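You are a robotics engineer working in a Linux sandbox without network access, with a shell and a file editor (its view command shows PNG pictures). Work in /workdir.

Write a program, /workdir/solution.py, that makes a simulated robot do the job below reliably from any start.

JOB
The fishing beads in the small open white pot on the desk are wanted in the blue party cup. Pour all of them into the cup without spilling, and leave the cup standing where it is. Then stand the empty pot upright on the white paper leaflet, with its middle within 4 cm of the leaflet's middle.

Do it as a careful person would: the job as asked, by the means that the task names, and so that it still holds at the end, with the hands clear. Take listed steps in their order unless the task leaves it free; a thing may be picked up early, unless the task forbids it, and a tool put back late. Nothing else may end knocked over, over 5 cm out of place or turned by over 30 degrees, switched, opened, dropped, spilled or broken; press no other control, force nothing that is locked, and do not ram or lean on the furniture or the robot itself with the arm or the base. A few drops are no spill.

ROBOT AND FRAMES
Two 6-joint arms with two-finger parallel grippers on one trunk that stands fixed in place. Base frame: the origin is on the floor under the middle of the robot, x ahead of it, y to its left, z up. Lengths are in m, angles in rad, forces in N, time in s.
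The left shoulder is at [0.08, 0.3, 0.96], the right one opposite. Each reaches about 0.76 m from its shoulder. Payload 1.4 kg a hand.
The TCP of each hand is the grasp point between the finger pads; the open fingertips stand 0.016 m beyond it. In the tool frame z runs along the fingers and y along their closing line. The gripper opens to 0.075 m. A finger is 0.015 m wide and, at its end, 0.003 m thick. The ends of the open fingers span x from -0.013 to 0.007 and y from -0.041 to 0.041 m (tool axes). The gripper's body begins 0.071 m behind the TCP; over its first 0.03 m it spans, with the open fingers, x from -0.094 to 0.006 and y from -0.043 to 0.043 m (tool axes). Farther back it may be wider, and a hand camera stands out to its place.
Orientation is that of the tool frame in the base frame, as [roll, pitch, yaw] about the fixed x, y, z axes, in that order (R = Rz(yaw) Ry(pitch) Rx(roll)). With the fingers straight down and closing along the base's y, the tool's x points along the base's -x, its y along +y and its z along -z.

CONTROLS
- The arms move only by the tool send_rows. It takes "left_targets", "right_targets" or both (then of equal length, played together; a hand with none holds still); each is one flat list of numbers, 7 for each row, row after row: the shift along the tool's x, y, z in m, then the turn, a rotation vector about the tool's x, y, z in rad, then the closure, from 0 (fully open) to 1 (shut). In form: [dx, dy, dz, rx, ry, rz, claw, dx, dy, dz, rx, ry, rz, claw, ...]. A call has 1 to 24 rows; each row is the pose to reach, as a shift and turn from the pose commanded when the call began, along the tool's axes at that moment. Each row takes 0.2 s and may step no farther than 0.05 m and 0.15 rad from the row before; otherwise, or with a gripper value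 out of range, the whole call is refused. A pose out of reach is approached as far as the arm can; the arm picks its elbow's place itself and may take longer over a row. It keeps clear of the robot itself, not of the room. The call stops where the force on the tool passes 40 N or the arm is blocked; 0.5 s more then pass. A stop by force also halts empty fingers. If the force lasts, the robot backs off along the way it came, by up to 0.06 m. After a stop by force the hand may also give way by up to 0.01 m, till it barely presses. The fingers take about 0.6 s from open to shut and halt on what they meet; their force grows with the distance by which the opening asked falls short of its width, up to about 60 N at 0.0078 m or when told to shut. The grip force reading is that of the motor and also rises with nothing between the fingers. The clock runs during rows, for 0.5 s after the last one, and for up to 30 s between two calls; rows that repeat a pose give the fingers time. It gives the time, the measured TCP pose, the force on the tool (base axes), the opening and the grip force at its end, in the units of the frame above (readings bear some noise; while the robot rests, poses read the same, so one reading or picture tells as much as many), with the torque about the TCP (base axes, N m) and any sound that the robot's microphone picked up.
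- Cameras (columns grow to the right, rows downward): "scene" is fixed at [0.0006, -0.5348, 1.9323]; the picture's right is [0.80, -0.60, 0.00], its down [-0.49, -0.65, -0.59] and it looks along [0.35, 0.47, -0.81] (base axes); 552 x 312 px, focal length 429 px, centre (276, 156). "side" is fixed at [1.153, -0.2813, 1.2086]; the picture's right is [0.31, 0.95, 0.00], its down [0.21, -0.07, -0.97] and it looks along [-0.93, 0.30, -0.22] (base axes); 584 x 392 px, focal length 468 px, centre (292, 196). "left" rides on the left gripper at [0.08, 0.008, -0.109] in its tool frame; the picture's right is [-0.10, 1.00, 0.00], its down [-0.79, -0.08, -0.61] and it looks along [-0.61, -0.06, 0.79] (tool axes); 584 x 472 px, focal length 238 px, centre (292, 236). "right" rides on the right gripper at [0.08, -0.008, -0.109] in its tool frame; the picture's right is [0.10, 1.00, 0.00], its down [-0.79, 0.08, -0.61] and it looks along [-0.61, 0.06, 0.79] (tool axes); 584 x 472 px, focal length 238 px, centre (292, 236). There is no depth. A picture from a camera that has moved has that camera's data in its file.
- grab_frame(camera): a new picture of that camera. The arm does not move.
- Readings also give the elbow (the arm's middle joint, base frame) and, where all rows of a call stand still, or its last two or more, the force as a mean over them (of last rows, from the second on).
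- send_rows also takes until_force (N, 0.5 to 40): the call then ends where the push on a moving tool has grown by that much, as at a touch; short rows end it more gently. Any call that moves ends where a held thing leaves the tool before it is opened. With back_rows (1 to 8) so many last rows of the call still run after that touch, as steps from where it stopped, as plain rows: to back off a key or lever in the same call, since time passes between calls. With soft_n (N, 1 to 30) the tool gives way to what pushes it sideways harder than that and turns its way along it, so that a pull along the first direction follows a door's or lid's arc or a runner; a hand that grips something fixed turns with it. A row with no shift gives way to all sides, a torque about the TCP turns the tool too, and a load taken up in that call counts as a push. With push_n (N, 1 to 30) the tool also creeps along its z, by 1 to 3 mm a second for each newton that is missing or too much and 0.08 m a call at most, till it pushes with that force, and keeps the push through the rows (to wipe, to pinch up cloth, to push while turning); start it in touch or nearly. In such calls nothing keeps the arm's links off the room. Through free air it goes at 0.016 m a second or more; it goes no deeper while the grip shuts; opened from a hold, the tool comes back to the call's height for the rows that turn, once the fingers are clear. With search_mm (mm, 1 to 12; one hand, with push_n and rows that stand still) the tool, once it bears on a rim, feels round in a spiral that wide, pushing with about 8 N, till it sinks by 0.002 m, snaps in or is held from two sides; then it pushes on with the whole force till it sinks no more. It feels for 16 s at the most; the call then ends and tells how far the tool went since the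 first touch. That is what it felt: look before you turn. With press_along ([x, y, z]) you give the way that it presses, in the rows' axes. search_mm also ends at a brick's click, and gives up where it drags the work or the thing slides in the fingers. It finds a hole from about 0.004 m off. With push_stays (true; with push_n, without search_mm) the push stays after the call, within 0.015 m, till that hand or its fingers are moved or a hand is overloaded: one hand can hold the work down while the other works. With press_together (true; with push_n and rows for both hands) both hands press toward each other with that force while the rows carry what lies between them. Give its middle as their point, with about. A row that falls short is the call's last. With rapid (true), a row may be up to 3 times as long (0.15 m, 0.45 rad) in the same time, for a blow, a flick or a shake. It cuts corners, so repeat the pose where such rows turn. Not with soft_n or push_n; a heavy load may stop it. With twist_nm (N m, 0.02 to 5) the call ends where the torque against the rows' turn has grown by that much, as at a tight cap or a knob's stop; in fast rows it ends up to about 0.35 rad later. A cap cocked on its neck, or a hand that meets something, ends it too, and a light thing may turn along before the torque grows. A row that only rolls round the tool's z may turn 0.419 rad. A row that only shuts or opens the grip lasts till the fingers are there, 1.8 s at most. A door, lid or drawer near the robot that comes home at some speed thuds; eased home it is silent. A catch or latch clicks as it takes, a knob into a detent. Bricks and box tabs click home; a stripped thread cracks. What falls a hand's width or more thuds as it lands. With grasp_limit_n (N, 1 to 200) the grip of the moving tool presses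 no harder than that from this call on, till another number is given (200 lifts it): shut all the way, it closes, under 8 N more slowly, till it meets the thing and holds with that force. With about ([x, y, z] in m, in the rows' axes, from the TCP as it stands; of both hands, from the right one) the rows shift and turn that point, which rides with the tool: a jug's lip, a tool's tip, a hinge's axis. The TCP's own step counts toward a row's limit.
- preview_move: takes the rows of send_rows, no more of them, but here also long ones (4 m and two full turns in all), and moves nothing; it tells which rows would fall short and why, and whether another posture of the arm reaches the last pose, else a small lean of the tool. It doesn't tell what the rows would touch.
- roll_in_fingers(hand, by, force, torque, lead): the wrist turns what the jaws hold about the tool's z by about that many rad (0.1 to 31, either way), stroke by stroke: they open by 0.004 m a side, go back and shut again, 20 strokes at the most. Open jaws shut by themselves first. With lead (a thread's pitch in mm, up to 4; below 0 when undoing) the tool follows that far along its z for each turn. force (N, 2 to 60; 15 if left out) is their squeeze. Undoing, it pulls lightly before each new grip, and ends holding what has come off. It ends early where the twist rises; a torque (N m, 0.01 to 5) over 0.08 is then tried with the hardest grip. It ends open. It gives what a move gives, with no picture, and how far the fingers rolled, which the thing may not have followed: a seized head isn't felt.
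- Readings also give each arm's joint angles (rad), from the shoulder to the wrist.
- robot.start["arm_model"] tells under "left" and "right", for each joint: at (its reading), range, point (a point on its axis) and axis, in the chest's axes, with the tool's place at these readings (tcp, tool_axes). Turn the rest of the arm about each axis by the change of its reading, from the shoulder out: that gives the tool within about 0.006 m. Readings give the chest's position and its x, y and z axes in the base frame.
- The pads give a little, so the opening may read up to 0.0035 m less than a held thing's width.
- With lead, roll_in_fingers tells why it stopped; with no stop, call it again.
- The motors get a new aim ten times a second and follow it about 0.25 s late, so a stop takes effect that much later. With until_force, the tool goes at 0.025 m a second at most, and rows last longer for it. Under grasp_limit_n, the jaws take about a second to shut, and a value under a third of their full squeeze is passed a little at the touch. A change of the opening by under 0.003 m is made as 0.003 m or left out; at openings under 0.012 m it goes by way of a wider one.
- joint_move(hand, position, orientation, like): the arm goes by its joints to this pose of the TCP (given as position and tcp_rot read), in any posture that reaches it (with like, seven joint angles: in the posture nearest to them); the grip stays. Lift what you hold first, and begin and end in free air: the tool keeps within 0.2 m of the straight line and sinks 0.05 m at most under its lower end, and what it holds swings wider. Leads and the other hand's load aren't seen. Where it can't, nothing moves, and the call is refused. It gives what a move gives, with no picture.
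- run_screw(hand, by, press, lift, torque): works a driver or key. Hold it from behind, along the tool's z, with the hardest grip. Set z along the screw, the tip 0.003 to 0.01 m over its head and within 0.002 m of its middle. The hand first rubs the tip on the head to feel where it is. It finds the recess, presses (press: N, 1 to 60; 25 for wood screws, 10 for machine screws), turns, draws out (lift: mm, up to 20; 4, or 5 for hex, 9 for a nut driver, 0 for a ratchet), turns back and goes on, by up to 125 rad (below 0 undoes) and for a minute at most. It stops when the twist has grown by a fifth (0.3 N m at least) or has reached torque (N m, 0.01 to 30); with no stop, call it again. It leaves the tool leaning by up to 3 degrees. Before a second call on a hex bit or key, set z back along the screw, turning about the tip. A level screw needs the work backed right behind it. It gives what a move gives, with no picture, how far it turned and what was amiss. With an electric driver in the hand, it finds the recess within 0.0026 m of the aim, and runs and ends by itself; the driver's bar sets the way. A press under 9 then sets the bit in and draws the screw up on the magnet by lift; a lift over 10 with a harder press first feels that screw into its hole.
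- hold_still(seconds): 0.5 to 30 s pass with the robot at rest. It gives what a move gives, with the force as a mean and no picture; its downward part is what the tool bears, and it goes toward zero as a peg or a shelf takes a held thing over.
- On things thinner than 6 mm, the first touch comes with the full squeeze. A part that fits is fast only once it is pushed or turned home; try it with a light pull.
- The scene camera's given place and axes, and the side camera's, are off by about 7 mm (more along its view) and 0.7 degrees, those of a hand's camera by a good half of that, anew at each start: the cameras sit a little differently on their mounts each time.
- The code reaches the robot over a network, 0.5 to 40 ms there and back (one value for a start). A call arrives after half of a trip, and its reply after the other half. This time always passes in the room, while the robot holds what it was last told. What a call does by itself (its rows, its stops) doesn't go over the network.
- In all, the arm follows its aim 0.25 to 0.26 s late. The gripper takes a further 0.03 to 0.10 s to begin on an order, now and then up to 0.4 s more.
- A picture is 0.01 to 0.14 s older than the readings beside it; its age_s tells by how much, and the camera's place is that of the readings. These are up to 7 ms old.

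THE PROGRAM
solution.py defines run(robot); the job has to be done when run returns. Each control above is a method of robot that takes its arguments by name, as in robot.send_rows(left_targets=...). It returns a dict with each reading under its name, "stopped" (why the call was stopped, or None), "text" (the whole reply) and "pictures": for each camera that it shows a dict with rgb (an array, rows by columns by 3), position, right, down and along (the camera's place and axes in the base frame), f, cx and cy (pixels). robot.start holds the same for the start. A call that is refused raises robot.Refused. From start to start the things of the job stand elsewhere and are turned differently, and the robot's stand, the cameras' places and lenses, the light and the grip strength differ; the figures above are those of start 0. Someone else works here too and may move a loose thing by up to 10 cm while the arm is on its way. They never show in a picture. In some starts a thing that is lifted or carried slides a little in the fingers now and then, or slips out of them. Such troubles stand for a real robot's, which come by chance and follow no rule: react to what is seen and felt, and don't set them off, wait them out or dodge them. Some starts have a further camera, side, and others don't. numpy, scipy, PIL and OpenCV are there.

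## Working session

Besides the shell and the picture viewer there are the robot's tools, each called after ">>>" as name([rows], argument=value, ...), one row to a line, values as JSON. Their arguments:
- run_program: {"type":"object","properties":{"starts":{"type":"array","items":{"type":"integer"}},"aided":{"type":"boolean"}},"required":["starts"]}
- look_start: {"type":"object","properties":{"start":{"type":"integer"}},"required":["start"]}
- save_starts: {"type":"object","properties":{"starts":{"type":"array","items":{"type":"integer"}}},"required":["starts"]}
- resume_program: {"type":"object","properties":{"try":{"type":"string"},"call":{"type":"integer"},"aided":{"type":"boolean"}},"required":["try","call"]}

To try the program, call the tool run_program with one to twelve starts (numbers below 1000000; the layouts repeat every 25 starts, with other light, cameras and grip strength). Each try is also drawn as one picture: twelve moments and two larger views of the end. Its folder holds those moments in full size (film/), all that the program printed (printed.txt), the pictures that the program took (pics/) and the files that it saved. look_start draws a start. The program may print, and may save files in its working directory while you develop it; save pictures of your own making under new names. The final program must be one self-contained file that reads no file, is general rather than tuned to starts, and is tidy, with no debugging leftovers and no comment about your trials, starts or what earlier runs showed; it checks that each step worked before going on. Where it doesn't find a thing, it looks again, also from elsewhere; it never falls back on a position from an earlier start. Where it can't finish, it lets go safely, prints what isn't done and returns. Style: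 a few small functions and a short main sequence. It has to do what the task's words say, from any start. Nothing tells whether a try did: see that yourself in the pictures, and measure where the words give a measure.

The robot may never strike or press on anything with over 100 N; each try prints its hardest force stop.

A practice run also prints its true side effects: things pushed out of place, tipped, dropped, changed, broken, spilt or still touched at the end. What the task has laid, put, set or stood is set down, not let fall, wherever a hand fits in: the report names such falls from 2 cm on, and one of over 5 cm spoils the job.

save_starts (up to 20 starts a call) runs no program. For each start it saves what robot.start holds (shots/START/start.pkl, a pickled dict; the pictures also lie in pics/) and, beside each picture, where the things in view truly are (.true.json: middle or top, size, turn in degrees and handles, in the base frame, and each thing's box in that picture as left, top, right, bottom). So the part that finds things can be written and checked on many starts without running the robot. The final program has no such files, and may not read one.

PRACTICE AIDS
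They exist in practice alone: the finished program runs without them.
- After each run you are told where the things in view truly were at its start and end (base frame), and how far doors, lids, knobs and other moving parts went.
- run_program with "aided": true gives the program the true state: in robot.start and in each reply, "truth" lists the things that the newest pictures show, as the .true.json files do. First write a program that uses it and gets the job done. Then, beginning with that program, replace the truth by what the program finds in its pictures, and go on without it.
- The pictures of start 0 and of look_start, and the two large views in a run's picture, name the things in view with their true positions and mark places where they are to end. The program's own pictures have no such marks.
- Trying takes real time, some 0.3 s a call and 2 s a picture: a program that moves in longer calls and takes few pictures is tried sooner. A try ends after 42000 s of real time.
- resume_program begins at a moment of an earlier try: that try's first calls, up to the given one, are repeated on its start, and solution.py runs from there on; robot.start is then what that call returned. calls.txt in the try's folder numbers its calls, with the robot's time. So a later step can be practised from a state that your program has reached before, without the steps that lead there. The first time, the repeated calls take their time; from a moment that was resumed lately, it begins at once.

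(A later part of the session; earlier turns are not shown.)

View /workdir/dev/final_ends.png

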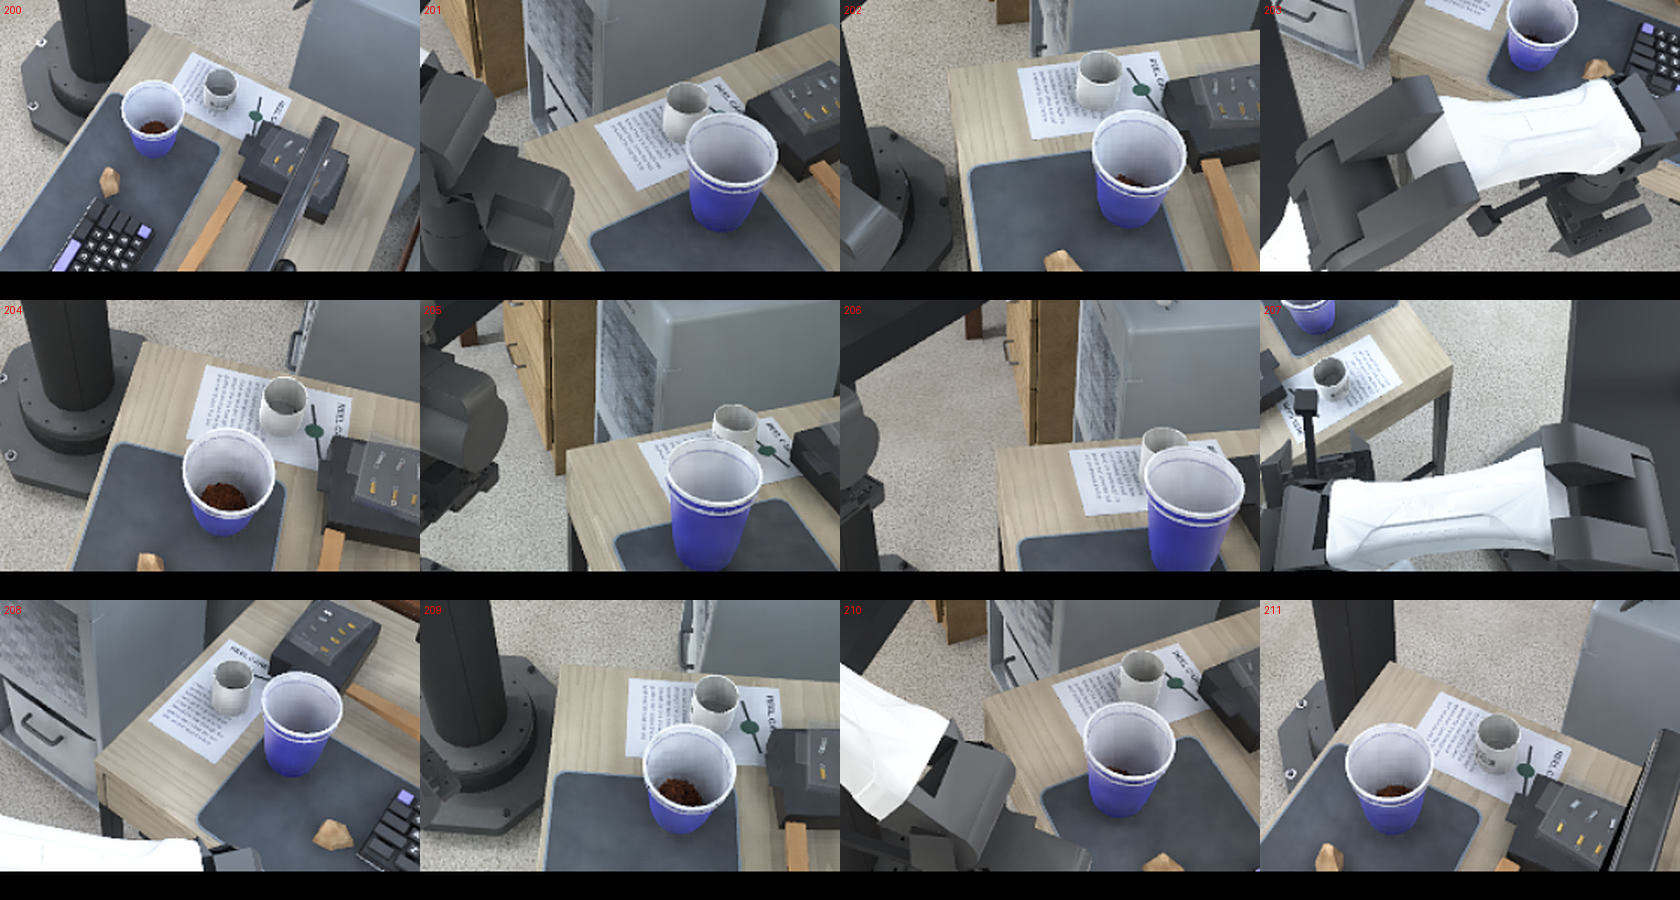

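View /workdir/dev/final_held.png

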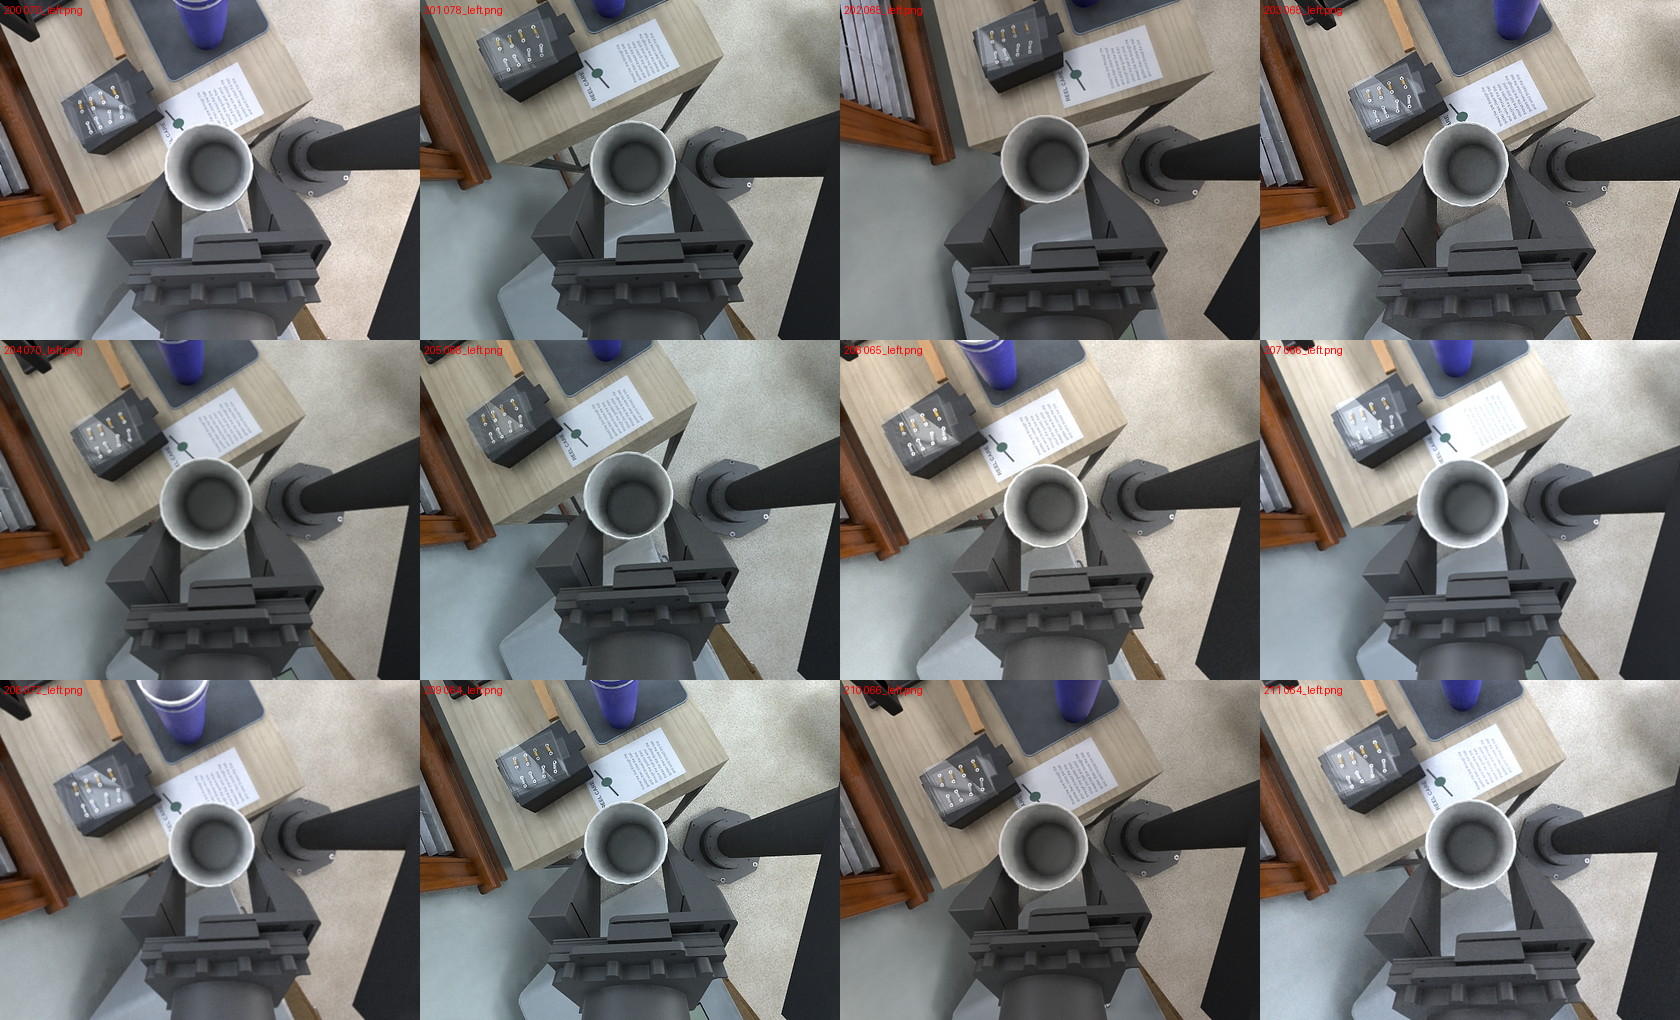

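View /workdir/dev/final_last.png

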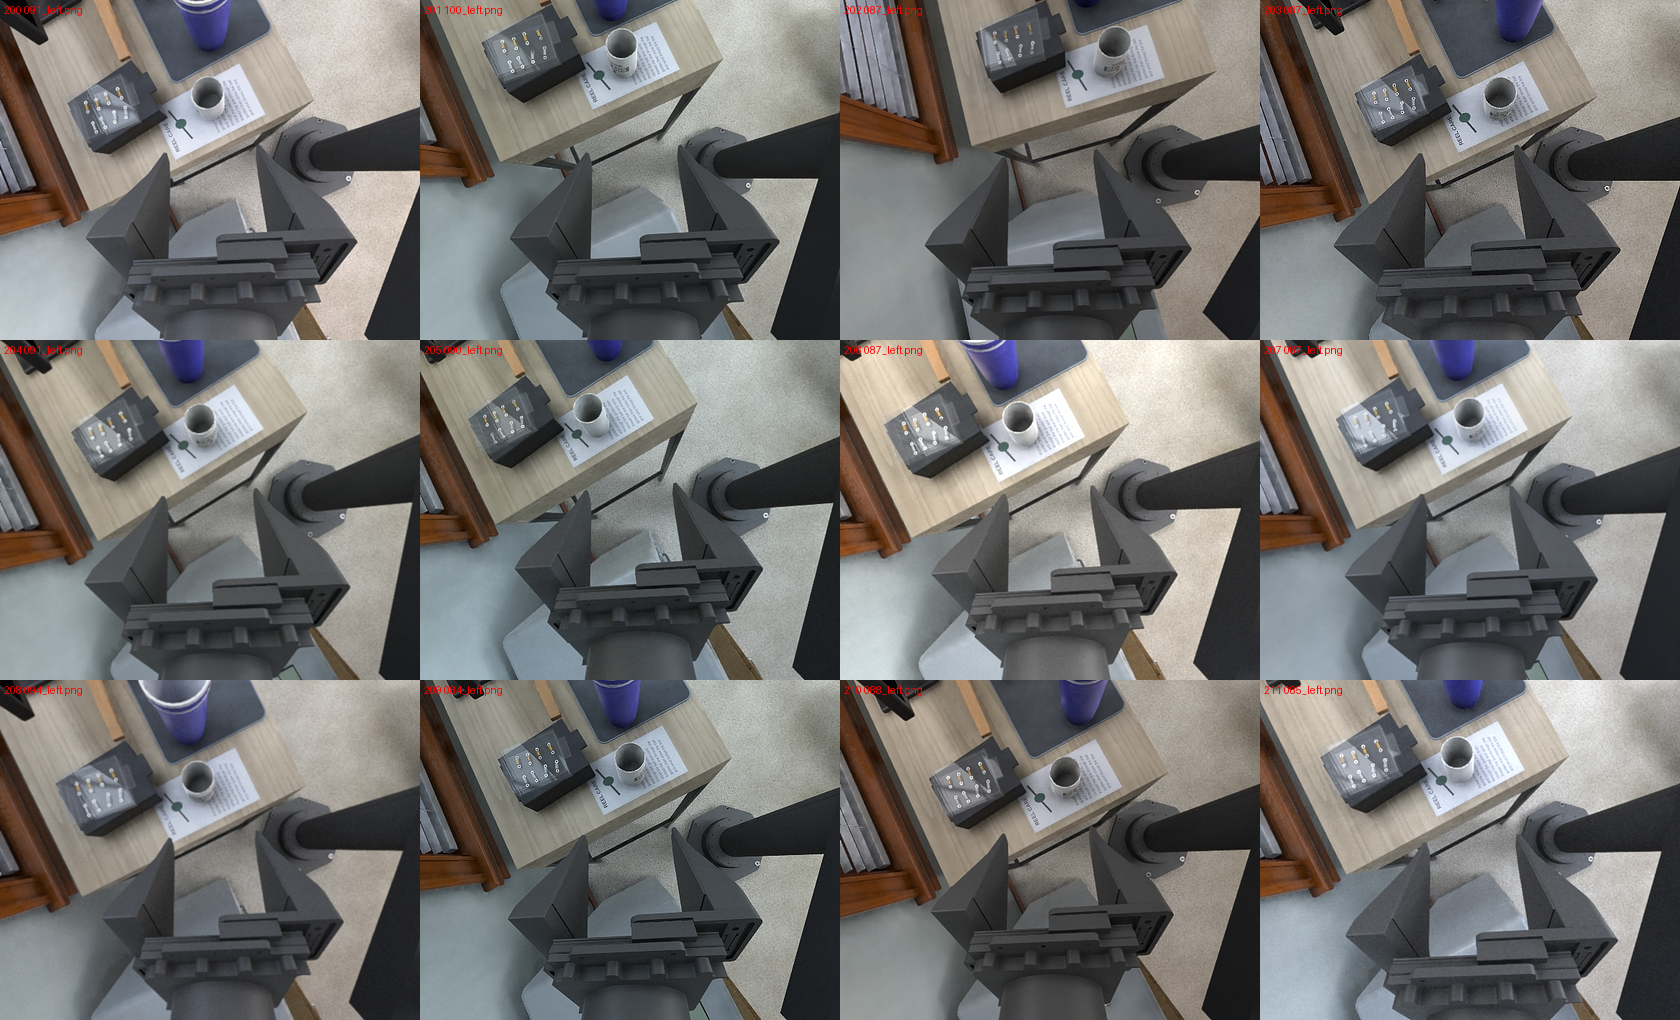

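>>> run_program(starts=[212,213,214,215,216,217,218,219,220,221,222,223])

```text
start 212: the program ran to its end; ended at 104 s after 74 calls; force stops 0; side effects: none; picture: runs/014_start212/film.png
truly, at the start (base frame, m): bead pot middle [0.491, -0.003, 0.79], turned -95.0 degrees; blue party cup middle [0.684, 0.003, 0.822], turned 144.0 degrees; reel leaflet middle [0.576, 0.117, 0.761], turned -45.0 degrees; humidity dial middle [0.395, 0.468, 0.798], turned to 0.0 degrees (shut 0.0, open 180.0); silver swivel middle [0.706, 0.175, 0.813], turned -66.0 degrees; tan stone middle [0.674, -0.117, 0.778], turned -25.0 degrees; clear swivel box lid middle [0.74, 0.182, 0.827], turned to -0.0 degrees (shut 0.0, open 110.0); control key middle [0.72, -0.147, 0.783], slid to -0.0 (shut 0.0, open 0.003); clear swivel box middle [0.743, 0.184, 0.816], turned -51.0 degrees; gold swivel middle [0.728, 0.146, 0.813], turned -46.0 degrees; black reel case lid middle [0.739, 0.17, 0.805], turned to -0.0 degrees (shut 0.0, open 110.0); dehumidifier power button middle [0.225, 0.624, 0.796], slid to -0.0 (shut 0.0, open 0.003); alt key middle [0.745, -0.172, 0.783], slid to -0.0 (shut 0.0, open 0.003); black reel case middle [0.74, 0.172, 0.781], turned -41.0 degrees; left shift key middle [0.736, -0.132, 0.783], slid to -0.0 (shut 0.0, open 0.003); z key middle [0.758, -0.154, 0.783], slid to -0.0 (shut 0.0, open 0.003)
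truly, at the end (base frame, m): bead pot middle [0.58, 0.109, 0.791], turned -81.0 degrees; blue party cup middle [0.684, 0.003, 0.822], turned 144.0 degrees; reel leaflet middle [0.576, 0.117, 0.761], turned -45.0 degrees; silver swivel middle [0.706, 0.175, 0.813], turned -66.0 degrees; humidity dial middle [0.395, 0.468, 0.798], turned to 0.0 degrees (shut 0.0, open 180.0); silver swivel middle [0.724, 0.19, 0.813], turned -65.0 degrees; clear swivel box lid middle [0.74, 0.182, 0.827], turned to -0.0 degrees (shut 0.0, open 110.0); silver swivel middle [0.741, 0.206, 0.812], turned -42.0 degrees; gold swivel middle [0.728, 0.146, 0.813], turned -46.0 degrees; clear swivel box middle [0.743, 0.184, 0.816], turned -51.0 degrees; black reel case lid middle [0.739, 0.17, 0.805], turned to -0.0 degrees (shut 0.0, open 110.0); silver swivel middle [0.754, 0.219, 0.812], turned -49.0 degrees; gold swivel middle [0.748, 0.162, 0.813], turned -50.0 degrees; gold swivel middle [0.763, 0.177, 0.813], turned -54.0 degrees; black reel case middle [0.74, 0.172, 0.781], turned -41.0 degrees; gold swivel middle [0.782, 0.189, 0.812], turned -57.0 degrees
truly, parts that move: humidity dial turns from 0 (shut) to 180 (open) degrees: 0 at the start, 0 to 0 on the way, 0 at the end; clear swivel box lid turns from 0 (shut) to 110 (open) degrees: -0 at the start, -0 to -0 on the way, -0 at the end; control key slides from 0 (shut) to 3 (open) mm: -0 at the start, -0 to -0 on the way, -0 at the end; black reel case lid turns from 0 (shut) to 110 (open) degrees: -0 at the start, -0 to -0 on the way, -0 at the end; dehumidifier power button slides from 0 (shut) to 3 (open) mm: -0 at the start, -0 to -0 on the way, -0 at the end; alt key slides from 0 (shut) to 3 (open) mm: -0 at the start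, -0 to -0 on the way, -0 at the end; left shift key slides from 0 (shut) to 3 (open) mm: -0 at the start, -0 to -0 on the way, -0 at the end; z key slides from 0 (shut) to 3 (open) mm: -0 at the start, -0 to -0 on the way, -0 at the end
Done.

start 213: the program ran to its end; ended at 99 s after 68 calls; force stops 0; side effects: none; picture: runs/014_start213/film.png
truly, at the start (base frame, m): bead pot middle [0.381, 0.009, 0.79], turned -35.0 degrees; blue party cup middle [0.583, 0.004, 0.822], turned -59.0 degrees; reel leaflet middle [0.506, 0.117, 0.761], turned -45.0 degrees; humidity dial middle [0.324, 0.468, 0.798], turned to 0.0 degrees (shut 0.0, open 180.0); silver swivel middle [0.635, 0.175, 0.813], turned -66.0 degrees; silver swivel middle [0.67, 0.206, 0.812], turned -42.0 degrees; tan stone middle [0.603, -0.117, 0.778], turned -25.0 degrees; clear swivel box lid middle [0.669, 0.182, 0.827], turned to -0.0 degrees (shut 0.0, open 110.0); clear swivel box middle [0.672, 0.184, 0.816], turned -51.0 degrees; black reel case lid middle [0.668, 0.17, 0.805], turned to -0.0 degrees (shut 0.0, open 110.0); black reel case middle [0.67, 0.172, 0.781], turned -41.0 degrees; alt key middle [0.674, -0.172, 0.783], slid to -0.0 (shut 0.0, open 0.003); x key middle [0.701, -0.168, 0.783], slid to -0.0 (shut 0.0, open 0.003); c key middle [0.715, -0.182, 0.783], slid to -0.0 (shut 0.0, open 0.003); space key middle [0.732, -0.23, 0.783], slid to -0.0 (shut 0.0, open 0.003); v key middle [0.729, -0.196, 0.783], slid to -0.0 (shut 0.0, open 0.003)
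truly, at the end (base frame, m): bead pot middle [0.51, 0.118, 0.791], turned -11.0 degrees; blue party cup middle [0.583, 0.004, 0.822], turned -59.0 degrees; reel leaflet middle [0.506, 0.117, 0.761], turned -45.0 degrees; silver swivel middle [0.635, 0.175, 0.813], turned -66.0 degrees; silver swivel middle [0.653, 0.19, 0.813], turned -65.0 degrees; clear swivel box lid middle [0.669, 0.182, 0.827], turned to -0.0 degrees (shut 0.0, open 110.0); silver swivel middle [0.67, 0.206, 0.812], turned -42.0 degrees; clear swivel box middle [0.672, 0.184, 0.816], turned -51.0 degrees; gold swivel middle [0.658, 0.146, 0.813], turned -46.0 degrees; silver swivel middle [0.684, 0.219, 0.812], turned -49.0 degrees; black reel case lid middle [0.668, 0.17, 0.805], turned to -0.0 degrees (shut 0.0, open 110.0); gold swivel middle [0.678, 0.162, 0.813], turned -50.0 degrees; gold swivel middle [0.693, 0.177, 0.813], turned -54.0 degrees; black reel case middle [0.67, 0.172, 0.781], turned -41.0 degrees; gold swivel middle [0.711, 0.189, 0.812], turned -57.0 degrees; humidity dial middle [0.324, 0.468, 0.798], turned to 0.0 degrees (shut 0.0, open 180.0)
truly, parts that move: humidity dial turns from 0 (shut) to 180 (open) degrees: 0 at the start, 0 to 0 on the way, 0 at the end; clear swivel box lid turns from 0 (shut) to 110 (open) degrees: -0 at the start, -0 to -0 on the way, -0 at the end; black reel case lid turns from 0 (shut) to 110 (open) degrees: -0 at the start, -0 to -0 on the way, -0 at the end; alt key slides from 0 (shut) to 3 (open) mm: -0 at the start, -0 to -0 on the way, -0 at the end; x key slides from 0 (shut) to 3 (open) mm: -0 at the start, -0 to -0 on the way, -0 at the end; c key slides from 0 (shut) to 3 (open) mm: -0 at the start, -0 to -0 on the way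, -0 at the end; space key slides from 0 (shut) to 3 (open) mm: -0 at the start, -0 to -0 on the way, -0 at the end; v key slides from 0 (shut) to 3 (open) mm: -0 at the start, -0 to -0 on the way, -0 at the end
Done.

start 214: the program ran to its end; ended at 107 s after 81 calls; force stops 0; side effects: none; picture: runs/014_start214/film.png
truly, at the start (base frame, m): bead pot middle [0.455, -0.05, 0.79], turned -169.0 degrees; blue party cup middle [0.629, -0.021, 0.822], turned -45.0 degrees; reel leaflet middle [0.541, 0.081, 0.761], turned -45.0 degrees; humidity dial middle [0.359, 0.433, 0.798], turned to 0.0 degrees (shut 0.0, open 180.0); tan stone middle [0.639, -0.152, 0.778], turned -25.0 degrees; control key middle [0.684, -0.182, 0.783], slid to -0.0 (shut 0.0, open 0.003); silver swivel middle [0.67, 0.14, 0.813], turned -66.0 degrees; alt key middle [0.709, -0.207, 0.783], slid to -0.0 (shut 0.0, open 0.003); left shift key middle [0.701, -0.168, 0.783], slid to -0.0 (shut 0.0, open 0.003); clear swivel box lid middle [0.704, 0.146, 0.827], turned to -0.0 degrees (shut 0.0, open 110.0); clear swivel box middle [0.707, 0.149, 0.816], turned -51.0 degrees; z key middle [0.723, -0.19, 0.783], slid to -0.0 (shut 0.0, open 0.003); black reel case lid middle [0.703, 0.134, 0.805], turned to -0.0 degrees (shut 0.0, open 110.0); caps key middle [0.713, -0.151, 0.783], slid to -0.0 (shut 0.0, open 0.003); black reel case middle [0.705, 0.137, 0.781], turned -41.0 degrees; space key middle [0.767, -0.265, 0.783], slid to -0.0 (shut 0.0, open 0.003)
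truly, at the end (base frame, m): bead pot middle [0.561, 0.098, 0.791], turned -151.0 degrees; blue party cup middle [0.629, -0.021, 0.822], turned -45.0 degrees; reel leaflet middle [0.541, 0.081, 0.761], turned -45.0 degrees; silver swivel middle [0.67, 0.14, 0.813], turned -66.0 degrees; silver swivel middle [0.688, 0.154, 0.813], turned -65.0 degrees; humidity dial middle [0.359, 0.433, 0.798], turned to 0.0 degrees (shut 0.0, open 180.0); clear swivel box lid middle [0.704, 0.146, 0.827], turned to -0.0 degrees (shut 0.0, open 110.0); silver swivel middle [0.706, 0.171, 0.812], turned -42.0 degrees; silver swivel middle [0.719, 0.184, 0.812], turned -49.0 degrees; clear swivel box middle [0.707, 0.149, 0.816], turned -51.0 degrees; gold swivel middle [0.693, 0.111, 0.813], turned -46.0 degrees; black reel case lid middle [0.703, 0.134, 0.805], turned to -0.0 degrees (shut 0.0, open 110.0); tan stone middle [0.639, -0.152, 0.778], turned -25.0 degrees; gold swivel middle [0.713, 0.127, 0.813], turned -50.0 degrees; gold swivel middle [0.728, 0.142, 0.813], turned -54.0 degrees; black reel case middle [0.705, 0.137, 0.781], turned -41.0 degrees
truly, parts that move: humidity dial turns from 0 (shut) to 180 (open) degrees: 0 at the start, 0 to 0 on the way, 0 at the end; control key slides from 0 (shut) to 3 (open) mm: -0 at the start, -0 to -0 on the way, -0 at the end; alt key slides from 0 (shut) to 3 (open) mm: -0 at the start, -0 to -0 on the way, -0 at the end; left shift key slides from 0 (shut) to 3 (open) mm: -0 at the start, -0 to -0 on the way, -0 at the end; clear swivel box lid turns from 0 (shut) to 110 (open) degrees: -0 at the start, -0 to -0 on the way, -0 at the end; z key slides from 0 (shut) to 3 (open) mm: -0 at the start, -0 to -0 on the way,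 -0 at the end; black reel case lid turns from 0 (shut) to 110 (open) degrees: -0 at the start, -0 to -0 on the way, -0 at the end; caps key slides from 0 (shut) to 3 (open) mm: -0 at the start, -0 to -0 on the way, -0 at the end
Done.

start 215: the program ran to its end; ended at 124 s after 98 calls; force stops 0; side effects: bead pot tipped; picture: runs/014_start215/film.png
truly, at the start (base frame, m): bead pot middle [0.412, -0.023, 0.79], turned 153.0 degrees; blue party cup middle [0.629, -0.021, 0.822], turned -45.0 degrees; reel leaflet middle [0.541, 0.081, 0.761], turned -45.0 degrees; humidity dial middle [0.359, 0.433, 0.798], turned to 0.0 degrees (shut 0.0, open 180.0); tan stone middle [0.639, -0.152, 0.778], turned -25.0 degrees; control key middle [0.684, -0.182, 0.783], slid to -0.0 (shut 0.0, open 0.003); silver swivel middle [0.67, 0.14, 0.813], turned -66.0 degrees; alt key middle [0.709, -0.207, 0.783], slid to -0.0 (shut 0.0, open 0.003); left shift key middle [0.701, -0.168, 0.783], slid to -0.0 (shut 0.0, open 0.003); clear swivel box lid middle [0.704, 0.146, 0.827], turned to -0.0 degrees (shut 0.0, open 110.0); z key middle [0.723, -0.19, 0.783], slid to -0.0 (shut 0.0, open 0.003); clear swivel box middle [0.707, 0.149, 0.816], turned -51.0 degrees; black reel case lid middle [0.703, 0.134, 0.805], turned to -0.0 degrees (shut 0.0, open 110.0); x key middle [0.736, -0.203, 0.783], slid to -0.0 (shut 0.0, open 0.003); black reel case middle [0.705, 0.137, 0.781], turned -41.0 degrees; a key middle [0.733, -0.171, 0.783], slid to -0.0 (shut 0.0, open 0.003)
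truly, at the end (base frame, m): bead pot middle [0.422, 0.044, 0.787], turned -178.0 degrees; blue party cup middle [0.629, -0.021, 0.822], turned -45.0 degrees; reel leaflet middle [0.541, 0.081, 0.761], turned -45.0 degrees; tan stone middle [0.639, -0.152, 0.778], turned -25.0 degrees; silver swivel middle [0.67, 0.14, 0.813], turned -66.0 degrees; gold swivel middle [0.693, 0.111, 0.813], turned -46.0 degrees; control key middle [0.684, -0.182, 0.783], slid to -0.0 (shut 0.0, open 0.003); silver swivel middle [0.688, 0.154, 0.813], turned -65.0 degrees; clear swivel box lid middle [0.704, 0.146, 0.827], turned to -0.0 degrees (shut 0.0, open 110.0); black reel case lid middle [0.703, 0.134, 0.805], turned to -0.0 degrees (shut 0.0, open 110.0); alt key middle [0.709, -0.207, 0.783], slid to -0.0 (shut 0.0, open 0.003); gold swivel middle [0.713, 0.127, 0.813], turned -50.0 degrees; clear swivel box middle [0.707, 0.149, 0.816], turned -51.0 degrees; left shift key middle [0.701, -0.168, 0.783], slid to -0.0 (shut 0.0, open 0.003); silver swivel middle [0.706, 0.171, 0.812], turned -42.0 degrees; black reel case middle [0.705, 0.137, 0.781], turned -41.0 degrees
truly, parts that move: humidity dial turns from 0 (shut) to 180 (open) degrees: 0 at the start, 0 to 0 on the way, 0 at the end; control key slides from 0 (shut) to 3 (open) mm: -0 at the start, -0 to -0 on the way, -0 at the end; alt key slides from 0 (shut) to 3 (open) mm: -0 at the start, -0 to -0 on the way, -0 at the end; left shift key slides from 0 (shut) to 3 (open) mm: -0 at the start, -0 to -0 on the way, -0 at the end; clear swivel box lid turns from 0 (shut) to 110 (open) degrees: -0 at the start, -0 to -0 on the way, -0 at the end; z key slides from 0 (shut) to 3 (open) mm: -0 at the start, -0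 to -0 on the way, -0 at the end; black reel case lid turns from 0 (shut) to 110 (open) degrees: -0 at the start, -0 to -0 on the way, -0 at the end; x key slides from 0 (shut) to 3 (open) mm: -0 at the start, -0 to -0 on the way, -0 at the end
Starting over: stopped in row 8 (left hand): the held thing left the tool; the commanded pose is now the measured one
Starting over: the pot is not where it was
Starting over: the pot is not where it was
Starting over: the pot is not where it was
Starting over: the pot is not where it was
Starting over: the pot is not where it was
Starting over: the pot is not where it was
Starting over: the pot is not where it was
Not done: pour the beads into the cup; stand the pot on the leaflet

start 216: the program ran to its end; ended at 108 s after 74 calls; force stops 0; side effects: none; picture: runs/014_start216/film.png
truly, at the start (base frame, m): bead pot middle [0.402, -0.004, 0.79], turned -112.0 degrees; blue party cup middle [0.641, -0.031, 0.822], turned -46.0 degrees; reel leaflet middle [0.541, 0.081, 0.761], turned -45.0 degrees; humidity dial middle [0.359, 0.433, 0.798], turned to 0.0 degrees (shut 0.0, open 180.0); tan stone middle [0.639, -0.152, 0.778], turned -25.0 degrees; silver swivel middle [0.67, 0.14, 0.813], turned -66.0 degrees; control key middle [0.684, -0.182, 0.783], slid to -0.0 (shut 0.0, open 0.003); alt key middle [0.709, -0.207, 0.783], slid to -0.0 (shut 0.0, open 0.003); left shift key middle [0.701, -0.168, 0.783], slid to -0.0 (shut 0.0, open 0.003); clear swivel box lid middle [0.704, 0.146, 0.827], turned to -0.0 degrees (shut 0.0, open 110.0); clear swivel box middle [0.707, 0.149, 0.816], turned -51.0 degrees; z key middle [0.723, -0.19, 0.783], slid to -0.0 (shut 0.0, open 0.003);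 black reel case lid middle [0.703, 0.134, 0.805], turned to -0.0 degrees (shut 0.0, open 110.0); gold swivel middle [0.693, 0.111, 0.813], turned -46.0 degrees; caps key middle [0.713, -0.151, 0.783], slid to -0.0 (shut 0.0, open 0.003); x key middle [0.736, -0.203, 0.783], slid to -0.0 (shut 0.0, open 0.003)
truly, at the end (base frame, m): bead pot middle [0.558, 0.074, 0.791], turned -93.0 degrees; blue party cup middle [0.641, -0.031, 0.822], turned -46.0 degrees; reel leaflet middle [0.541, 0.081, 0.761], turned -45.0 degrees; silver swivel middle [0.67, 0.14, 0.813], turned -66.0 degrees; silver swivel middle [0.688, 0.154, 0.813], turned -65.0 degrees; clear swivel box lid middle [0.704, 0.146, 0.827], turned to -0.0 degrees (shut 0.0, open 110.0); silver swivel middle [0.706, 0.171, 0.812], turned -42.0 degrees; humidity dial middle [0.359, 0.433, 0.798], turned to 0.0 degrees (shut 0.0, open 180.0); silver swivel middle [0.719, 0.184, 0.812], turned -49.0 degrees; clear swivel box middle [0.707, 0.149, 0.816], turned -51.0 degrees; gold swivel middle [0.693, 0.111, 0.813], turned -46.0 degrees; black reel case lid middle [0.703, 0.134, 0.805], turned to -0.0 degrees (shut 0.0, open 110.0); gold swivel middle [0.713, 0.127, 0.813], turned -50.0 degrees; tan stone middle [0.639, -0.152, 0.778], turned -25.0 degrees; gold swivel middle [0.728, 0.142, 0.813], turned -54.0 degrees; black reel case middle [0.705, 0.137, 0.781], turned -41.0 degrees
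truly, parts that move: humidity dial turns from 0 (shut) to 180 (open) degrees: 0 at the start, 0 to 0 on the way, 0 at the end; control key slides from 0 (shut) to 3 (open) mm: -0 at the start, -0 to -0 on the way, -0 at the end; alt key slides from 0 (shut) to 3 (open) mm: -0 at the start, -0 to -0 on the way, -0 at the end; left shift key slides from 0 (shut) to 3 (open) mm: -0 at the start, -0 to -0 on the way, -0 at the end; clear swivel box lid turns from 0 (shut) to 110 (open) degrees: -0 at the start, -0 to -0 on the way, -0 at the end; z key slides from 0 (shut) to 3 (open) mm: -0 at the start, -0 to -0 on the way, -0 at the end; black reel case lid turns from 0 (shut) to 110 (open) degrees: -0 at the start, -0 to -0 on the way, -0 at the end; caps key slides from 0 (shut) to 3 (open) mm: -0 at the start, -0 to -0 on the way, -0 at the end
Done.

start 217: the program ran to its end; ended at 108 s after 67 calls; force stops 0; side effects: none; picture: runs/014_start217/film.png
truly, at the start (base frame, m): bead pot middle [0.475, -0.003, 0.79], turned -88.0 degrees; blue party cup middle [0.609, -0.033, 0.822], turned -117.0 degrees; reel leaflet middle [0.576, 0.117, 0.761], turned -45.0 degrees; humidity dial middle [0.395, 0.468, 0.798], turned to 0.0 degrees (shut 0.0, open 180.0); silver swivel middle [0.706, 0.175, 0.813], turned -66.0 degrees; tan stone middle [0.674, -0.117, 0.778], turned -25.0 degrees; clear swivel box lid middle [0.74, 0.182, 0.827], turned to -0.0 degrees (shut 0.0, open 110.0); control key middle [0.72, -0.147, 0.783], slid to -0.0 (shut 0.0, open 0.003); clear swivel box middle [0.743, 0.184, 0.816], turned -51.0 degrees; black reel case lid middle [0.739, 0.17, 0.805], turned to -0.0 degrees (shut 0.0, open 110.0);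 dehumidifier power button middle [0.225, 0.624, 0.796], slid to -0.0 (shut 0.0, open 0.003); alt key middle [0.745, -0.172, 0.783], slid to -0.0 (shut 0.0, open 0.003); black reel case middle [0.74, 0.172, 0.781], turned -41.0 degrees; left shift key middle [0.736, -0.132, 0.783], slid to -0.0 (shut 0.0, open 0.003); z key middle [0.758, -0.154, 0.783], slid to -0.0 (shut 0.0, open 0.003); caps key middle [0.748, -0.116, 0.783], slid to -0.0 (shut 0.0, open 0.003)
truly, at the end (base frame, m): bead pot middle [0.569, 0.115, 0.791], turned -74.0 degrees; blue party cup middle [0.609, -0.033, 0.822], turned -117.0 degrees; reel leaflet middle [0.576, 0.117, 0.761], turned -45.0 degrees; silver swivel middle [0.706, 0.175, 0.813], turned -66.0 degrees; humidity dial middle [0.395, 0.468, 0.798], turned to 0.0 degrees (shut 0.0, open 180.0); silver swivel middle [0.724, 0.19, 0.813], turned -65.0 degrees; clear swivel box lid middle [0.74, 0.182, 0.827], turned to -0.0 degrees (shut 0.0, open 110.0); silver swivel middle [0.741, 0.206, 0.812], turned -42.0 degrees; gold swivel middle [0.728, 0.146, 0.813], turned -46.0 degrees; clear swivel box middle [0.743, 0.184, 0.816], turned -51.0 degrees; black reel case lid middle [0.739, 0.17, 0.805], turned to -0.0 degrees (shut 0.0, open 110.0); silver swivel middle [0.754, 0.219, 0.812], turned -49.0 degrees; gold swivel middle [0.748, 0.162, 0.813], turned -50.0 degrees; gold swivel middle [0.763, 0.177, 0.813], turned -54.0 degrees; black reel case middle [0.74, 0.172, 0.781], turned -41.0 degrees; tan stone middle [0.674, -0.117, 0.778], turned -25.0 degrees
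truly, parts that move: humidity dial turns from 0 (shut) to 180 (open) degrees: 0 at the start, 0 to 0 on the way, 0 at the end; clear swivel box lid turns from 0 (shut) to 110 (open) degrees: -0 at the start, -0 to -0 on the way, -0 at the end; control key slides from 0 (shut) to 3 (open) mm: -0 at the start, -0 to -0 on the way, -0 at the end; black reel case lid turns from 0 (shut) to 110 (open) degrees: -0 at the start, -0 to -0 on the way, -0 at the end; dehumidifier power button slides from 0 (shut) to 3 (open) mm: -0 at the start, -0 to -0 on the way, -0 at the end; alt key slides from 0 (shut) to 3 (open) mm: -0 at the start, -0 to -0 on the way, -0 at the end; left shift key slides from 0 (shut) to 3 (open) mm: -0 at the start, -0 to -0 on the way, -0 at the end; z key slides from 0 (shut) to 3 (open) mm: -0 at the start, -0 to -0 on the way, -0 at the end
Done.

start 218: the program ran to its end; ended at 107 s after 72 calls; force stops 0; side effects: none; picture: runs/014_start218/film.png
truly, at the start (base frame, m): bead pot middle [0.454, 0.018, 0.79], turned -45.0 degrees; blue party cup middle [0.59, 0.007, 0.822], turned 39.0 degrees; reel leaflet middle [0.541, 0.152, 0.761], turned -45.0 degrees; humidity dial middle [0.359, 0.503, 0.798], turned to 0.0 degrees (shut 0.0, open 180.0); silver swivel middle [0.67, 0.211, 0.813], turned -66.0 degrees; silver swivel middle [0.706, 0.242, 0.812], turned -42.0 degrees; clear swivel box lid middle [0.704, 0.217, 0.827], turned to -0.0 degrees (shut 0.0, open 110.0); gold swivel middle [0.693, 0.182, 0.813], turned -46.0 degrees; clear swivel box middle [0.707, 0.22, 0.816], turned -51.0 degrees; black reel case lid middle [0.703, 0.205, 0.805], turned to -0.0 degrees (shut 0.0, open 110.0);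 black reel case middle [0.705, 0.207, 0.781], turned -41.0 degrees; tan stone middle [0.639, -0.082, 0.778], turned -25.0 degrees; gold swivel middle [0.728, 0.212, 0.813], turned -54.0 degrees; control key middle [0.684, -0.112, 0.783], slid to -0.0 (shut 0.0, open 0.003); alt key middle [0.709, -0.136, 0.783], slid to -0.0 (shut 0.0, open 0.003); left shift key middle [0.701, -0.097, 0.783], slid to -0.0 (shut 0.0, open 0.003)
truly, at the end (base frame, m): bead pot middle [0.534, 0.14, 0.791], turned -43.0 degrees; blue party cup middle [0.59, 0.007, 0.822], turned 39.0 degrees; reel leaflet middle [0.541, 0.152, 0.761], turned -45.0 degrees; silver swivel middle [0.67, 0.211, 0.813], turned -66.0 degrees; silver swivel middle [0.688, 0.225, 0.813], turned -65.0 degrees; clear swivel box lid middle [0.704, 0.217, 0.827], turned to -0.0 degrees (shut 0.0, open 110.0); gold swivel middle [0.693, 0.182, 0.813], turned -46.0 degrees; silver swivel middle [0.706, 0.242, 0.812], turned -42.0 degrees; clear swivel box middle [0.707, 0.22, 0.816], turned -51.0 degrees; black reel case lid middle [0.703, 0.205, 0.805], turned to -0.0 degrees (shut 0.0, open 110.0); gold swivel middle [0.713, 0.197, 0.813], turned -50.0 degrees; silver swivel middle [0.719, 0.255, 0.812], turned -49.0 degrees; gold swivel middle [0.728, 0.212, 0.813], turned -54.0 degrees; black reel case middle [0.705, 0.207, 0.781], turned -41.0 degrees; gold swivel middle [0.746, 0.224, 0.812], turned -57.0 degrees; humidity dial middle [0.359, 0.503, 0.798], turned to 0.0 degrees (shut 0.0, open 180.0)
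truly, parts that move: humidity dial turns from 0 (shut) to 180 (open) degrees: 0 at the start, 0 to 0 on the way, 0 at the end; clear swivel box lid turns from 0 (shut) to 110 (open) degrees: -0 at the start, -0 to -0 on the way, -0 at the end; black reel case lid turns from 0 (shut) to 110 (open) degrees: -0 at the start, -0 to -0 on the way, -0 at the end; control key slides from 0 (shut) to 3 (open) mm: -0 at the start, -0 to -0 on the way, -0 at the end; alt key slides from 0 (shut) to 3 (open) mm: -0 at the start, -0 to -0 on the way, -0 at the end; left shift key slides from 0 (shut) to 3 (open) mm: -0 at the start, -0 to -0 on the way, -0 at the end; caps key slides from 0 (shut) to 3 (open) mm: -0 at the start, -0 to -0 on the way, -0 at the end; tab key slides from 0 (shut) to 3 (open) mm: -0 at the start, -0 to -0 on the way, -0 at the end
Done.

start 219: the program ran to its end; ended at 123 s after 90 calls; force stops 0; side effects: none; picture: runs/014_start219/film.png
truly, at the start (base frame, m): bead pot middle [0.445, -0.033, 0.79], turned -98.0 degrees; blue party cup middle [0.585, -0.047, 0.822], turned -50.0 degrees; reel leaflet middle [0.541, 0.081, 0.761], turned -45.0 degrees; humidity dial middle [0.359, 0.433, 0.798], turned to 0.0 degrees (shut 0.0, open 180.0); tan stone middle [0.639, -0.152, 0.778], turned -25.0 degrees; silver swivel middle [0.67, 0.14, 0.813], turned -66.0 degrees; control key middle [0.684, -0.182, 0.783], slid to -0.0 (shut 0.0, open 0.003); alt key middle [0.709, -0.207, 0.783], slid to -0.0 (shut 0.0, open 0.003); silver swivel middle [0.706, 0.171, 0.812], turned -42.0 degrees; clear swivel box lid middle [0.704, 0.146, 0.827], turned to -0.0 degrees (shut 0.0, open 110.0); silver swivel middle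 [0.719, 0.184, 0.812], turned -49.0 degrees; clear swivel box middle [0.707, 0.149, 0.816], turned -51.0 degrees; black reel case lid middle [0.703, 0.134, 0.805], turned to -0.0 degrees (shut 0.0, open 110.0); gold swivel middle [0.693, 0.111, 0.813], turned -46.0 degrees; z key middle [0.723, -0.19, 0.783], slid to -0.0 (shut 0.0, open 0.003); black reel case middle [0.705, 0.137, 0.781], turned -41.0 degrees
truly, at the end (base frame, m): bead pot middle [0.532, 0.078, 0.791], turned -86.0 degrees; blue party cup middle [0.585, -0.047, 0.822], turned -50.0 degrees; reel leaflet middle [0.541, 0.081, 0.761], turned -45.0 degrees; silver swivel middle [0.67, 0.14, 0.813], turned -66.0 degrees; humidity dial middle [0.359, 0.433, 0.798], turned to 0.0 degrees (shut 0.0, open 180.0); silver swivel middle [0.688, 0.154, 0.813], turned -65.0 degrees; clear swivel box lid middle [0.704, 0.146, 0.827], turned to -0.0 degrees (shut 0.0, open 110.0); silver swivel middle [0.706, 0.171, 0.812], turned -42.0 degrees; silver swivel middle [0.719, 0.184, 0.812], turned -49.0 degrees; clear swivel box middle [0.707, 0.149, 0.816], turned -51.0 degrees; tan stone middle [0.639, -0.152, 0.778], turned -25.0 degrees; gold swivel middle [0.693, 0.111, 0.813], turned -46.0 degrees; black reel case lid middle [0.703, 0.134, 0.805], turned to -0.0 degrees (shut 0.0, open 110.0); gold swivel middle [0.713, 0.127, 0.813], turned -50.0 degrees; gold swivel middle [0.728, 0.142, 0.813], turned -54.0 degrees; black reel case middle [0.705, 0.137, 0.781], turned -41.0 degrees
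truly, parts that move: humidity dial turns from 0 (shut) to 180 (open) degrees: 0 at the start, 0 to 0 on the way, 0 at the end; control key slides from 0 (shut) to 3 (open) mm: -0 at the start, -0 to -0 on the way, -0 at the end; alt key slides from 0 (shut) to 3 (open) mm: -0 at the start, -0 to -0 on the way, -0 at the end; clear swivel box lid turns from 0 (shut) to 110 (open) degrees: -0 at the start, -0 to -0 on the way, -0 at the end; black reel case lid turns from 0 (shut) to 110 (open) degrees: -0 at the start, -0 to -0 on the way, -0 at the end; z key slides from 0 (shut) to 3 (open) mm: -0 at the start, -0 to -0 on the way, -0 at the end; x key slides from 0 (shut) to 3 (open) mm: -0 at the start, -0 to -0 on the way, -0 at the end; c key slides from 0 (shut) to 3 (open) mm: -0 at the start, -0 to -0 on the way, -0 at the end
Starting over: stopped in row 4 (left hand): the held thing left the tool; the commanded pose is now the measured one
Done.

start 220: the program ran to its end; ended at 99 s after 70 calls; force stops 0; side effects: none; picture: runs/014_start220/film.png
truly, at the start (base frame, m): bead pot middle [0.453, -0.055, 0.79], turned 98.0 degrees; blue party cup middle [0.619, -0.021, 0.822], turned -38.0 degrees; reel leaflet middle [0.541, 0.081, 0.761], turned -45.0 degrees; humidity dial middle [0.359, 0.433, 0.798], turned to 0.0 degrees (shut 0.0, open 180.0); tan stone middle [0.639, -0.152, 0.778], turned -25.0 degrees; silver swivel middle [0.67, 0.14, 0.813], turned -66.0 degrees; control key middle [0.684, -0.182, 0.783], slid to -0.0 (shut 0.0, open 0.003); silver swivel middle [0.688, 0.154, 0.813], turned -65.0 degrees; alt key middle [0.709, -0.207, 0.783], slid to -0.0 (shut 0.0, open 0.003); clear swivel box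 lid middle [0.704, 0.146, 0.827], turned to -0.0 degrees (shut 0.0, open 110.0); left shift key middle [0.701, -0.168, 0.783], slid to -0.0 (shut 0.0, open 0.003); clear swivel box middle [0.707, 0.149, 0.816], turned -51.0 degrees; black reel case lid middle [0.703, 0.134, 0.805], turned to -0.0 degrees (shut 0.0, open 110.0); z key middle [0.723, -0.19, 0.783], slid to -0.0 (shut 0.0, open 0.003); dehumidifier power button middle [0.19, 0.588, 0.796], slid to -0.0 (shut 0.0, open 0.003); caps key middle [0.713, -0.151, 0.783], slid to -0.0 (shut 0.0, open 0.003)
truly, at the end (base frame, m): bead pot middle [0.545, 0.082, 0.791], turned 116.0 degrees; blue party cup middle [0.619, -0.021, 0.822], turned -37.0 degrees; reel leaflet middle [0.541, 0.081, 0.761], turned -45.0 degrees; silver swivel middle [0.67, 0.14, 0.813], turned -66.0 degrees; humidity dial middle [0.359, 0.433, 0.798], turned to 0.0 degrees (shut 0.0, open 180.0); silver swivel middle [0.688, 0.154, 0.813], turned -65.0 degrees; clear swivel box lid middle [0.705, 0.146, 0.827], turned to -0.0 degrees (shut 0.0, open 110.0); silver swivel middle [0.706, 0.171, 0.812], turned -42.0 degrees; silver swivel middle [0.719, 0.184, 0.812], turned -49.0 degrees; clear swivel box middle [0.708, 0.149, 0.816], turned -51.0 degrees; gold swivel middle [0.693, 0.111, 0.813], turned -46.0 degrees; black reel case lid middle [0.703, 0.134, 0.805], turned to -0.0 degrees (shut 0.0, open 110.0); tan stone middle [0.639, -0.152, 0.778], turned -25.0 degrees; gold swivel middle [0.713, 0.127, 0.813], turned -50.0 degrees; gold swivel middle [0.728, 0.142, 0.813], turned -54.0 degrees; black reel case middle [0.705, 0.137, 0.781], turned -41.0 degrees
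truly, parts that move: humidity dial turns from 0 (shut) to 180 (open) degrees: 0 at the start, 0 to 0 on the way, 0 at the end; control key slides from 0 (shut) to 3 (open) mm: -0 at the start, -0 to -0 on the way, -0 at the end; alt key slides from 0 (shut) to 3 (open) mm: -0 at the start, -0 to -0 on the way, -0 at the end; clear swivel box lid turns from 0 (shut) to 110 (open) degrees: -0 at the start, -0 to -0 on the way, -0 at the end; left shift key slides from 0 (shut) to 3 (open) mm: -0 at the start, -0 to -0 on the way, -0 at the end; black reel case lid turns from 0 (shut) to 110 (open) degrees: -0 at the start, -0 to -0 on the way, -0 at the end; z key slides from 0 (shut) to 3 (open) mm: -0 at the start, -0 to -0 on the way, -0 at the end; dehumidifier power button slides from 0 (shut) to 3 (open) mm: -0 at the start, -0 to -0 on the way, -0 at the end
Done.

start 221: the program ran to its end; ended at 104 s after 70 calls; force stops 0; side effects: none; picture: runs/014_start221/film.png
truly, at the start (base frame, m): bead pot middle [0.422, -0.006, 0.79], turned 11.0 degrees; blue party cup middle [0.547, -0.026, 0.822], turned -138.0 degrees; reel leaflet middle [0.506, 0.117, 0.761], turned -45.0 degrees; humidity dial middle [0.324, 0.468, 0.798], turned to 0.0 degrees (shut 0.0, open 180.0); clear swivel box lid middle [0.669, 0.182, 0.827], turned to -0.0 degrees (shut 0.0, open 110.0); clear swivel box middle [0.672, 0.184, 0.816], turned -51.0 degrees; black reel case lid middle [0.668, 0.17, 0.805], turned to -0.0 degrees (shut 0.0, open 110.0); black reel case middle [0.67, 0.172, 0.781], turned -41.0 degrees; caps key middle [0.677, -0.116, 0.783], slid to -0.0 (shut 0.0, open 0.003); c key middle [0.715, -0.182, 0.783], slid to -0.0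 (shut 0.0, open 0.003); space key middle [0.732, -0.23, 0.783], slid to -0.0 (shut 0.0, open 0.003); a key middle [0.697, -0.136, 0.783], slid to -0.0 (shut 0.0, open 0.003); v key middle [0.729, -0.196, 0.783], slid to -0.0 (shut 0.0, open 0.003); tab key middle [0.689, -0.1, 0.783], slid to -0.0 (shut 0.0, open 0.003); b key middle [0.742, -0.209, 0.783], slid to -0.0 (shut 0.0, open 0.003); q key middle [0.707, -0.117, 0.783], slid to -0.0 (shut 0.0, open 0.003)
truly, at the end (base frame, m): bead pot middle [0.52, 0.12, 0.791], turned 27.0 degrees; blue party cup middle [0.547, -0.026, 0.822], turned -138.0 degrees; reel leaflet middle [0.506, 0.117, 0.761], turned -45.0 degrees; silver swivel middle [0.635, 0.175, 0.813], turned -66.0 degrees; silver swivel middle [0.653, 0.19, 0.813], turned -65.0 degrees; clear swivel box lid middle [0.669, 0.182, 0.827], turned to -0.0 degrees (shut 0.0, open 110.0); silver swivel middle [0.67, 0.206, 0.812], turned -42.0 degrees; clear swivel box middle [0.672, 0.184, 0.816], turned -51.0 degrees; gold swivel middle [0.658, 0.146, 0.813], turned -46.0 degrees; silver swivel middle [0.684, 0.219, 0.812], turned -49.0 degrees; black reel case lid middle [0.668, 0.17, 0.805], turned to -0.0 degrees (shut 0.0, open 110.0); gold swivel middle [0.678, 0.162, 0.813], turned -50.0 degrees; gold swivel middle [0.693, 0.177, 0.813], turned -54.0 degrees; black reel case middle [0.67, 0.172, 0.781], turned -41.0 degrees; gold swivel middle [0.711, 0.189, 0.812], turned -57.0 degrees; humidity dial middle [0.324, 0.468, 0.798], turned to 0.0 degrees (shut 0.0, open 180.0)
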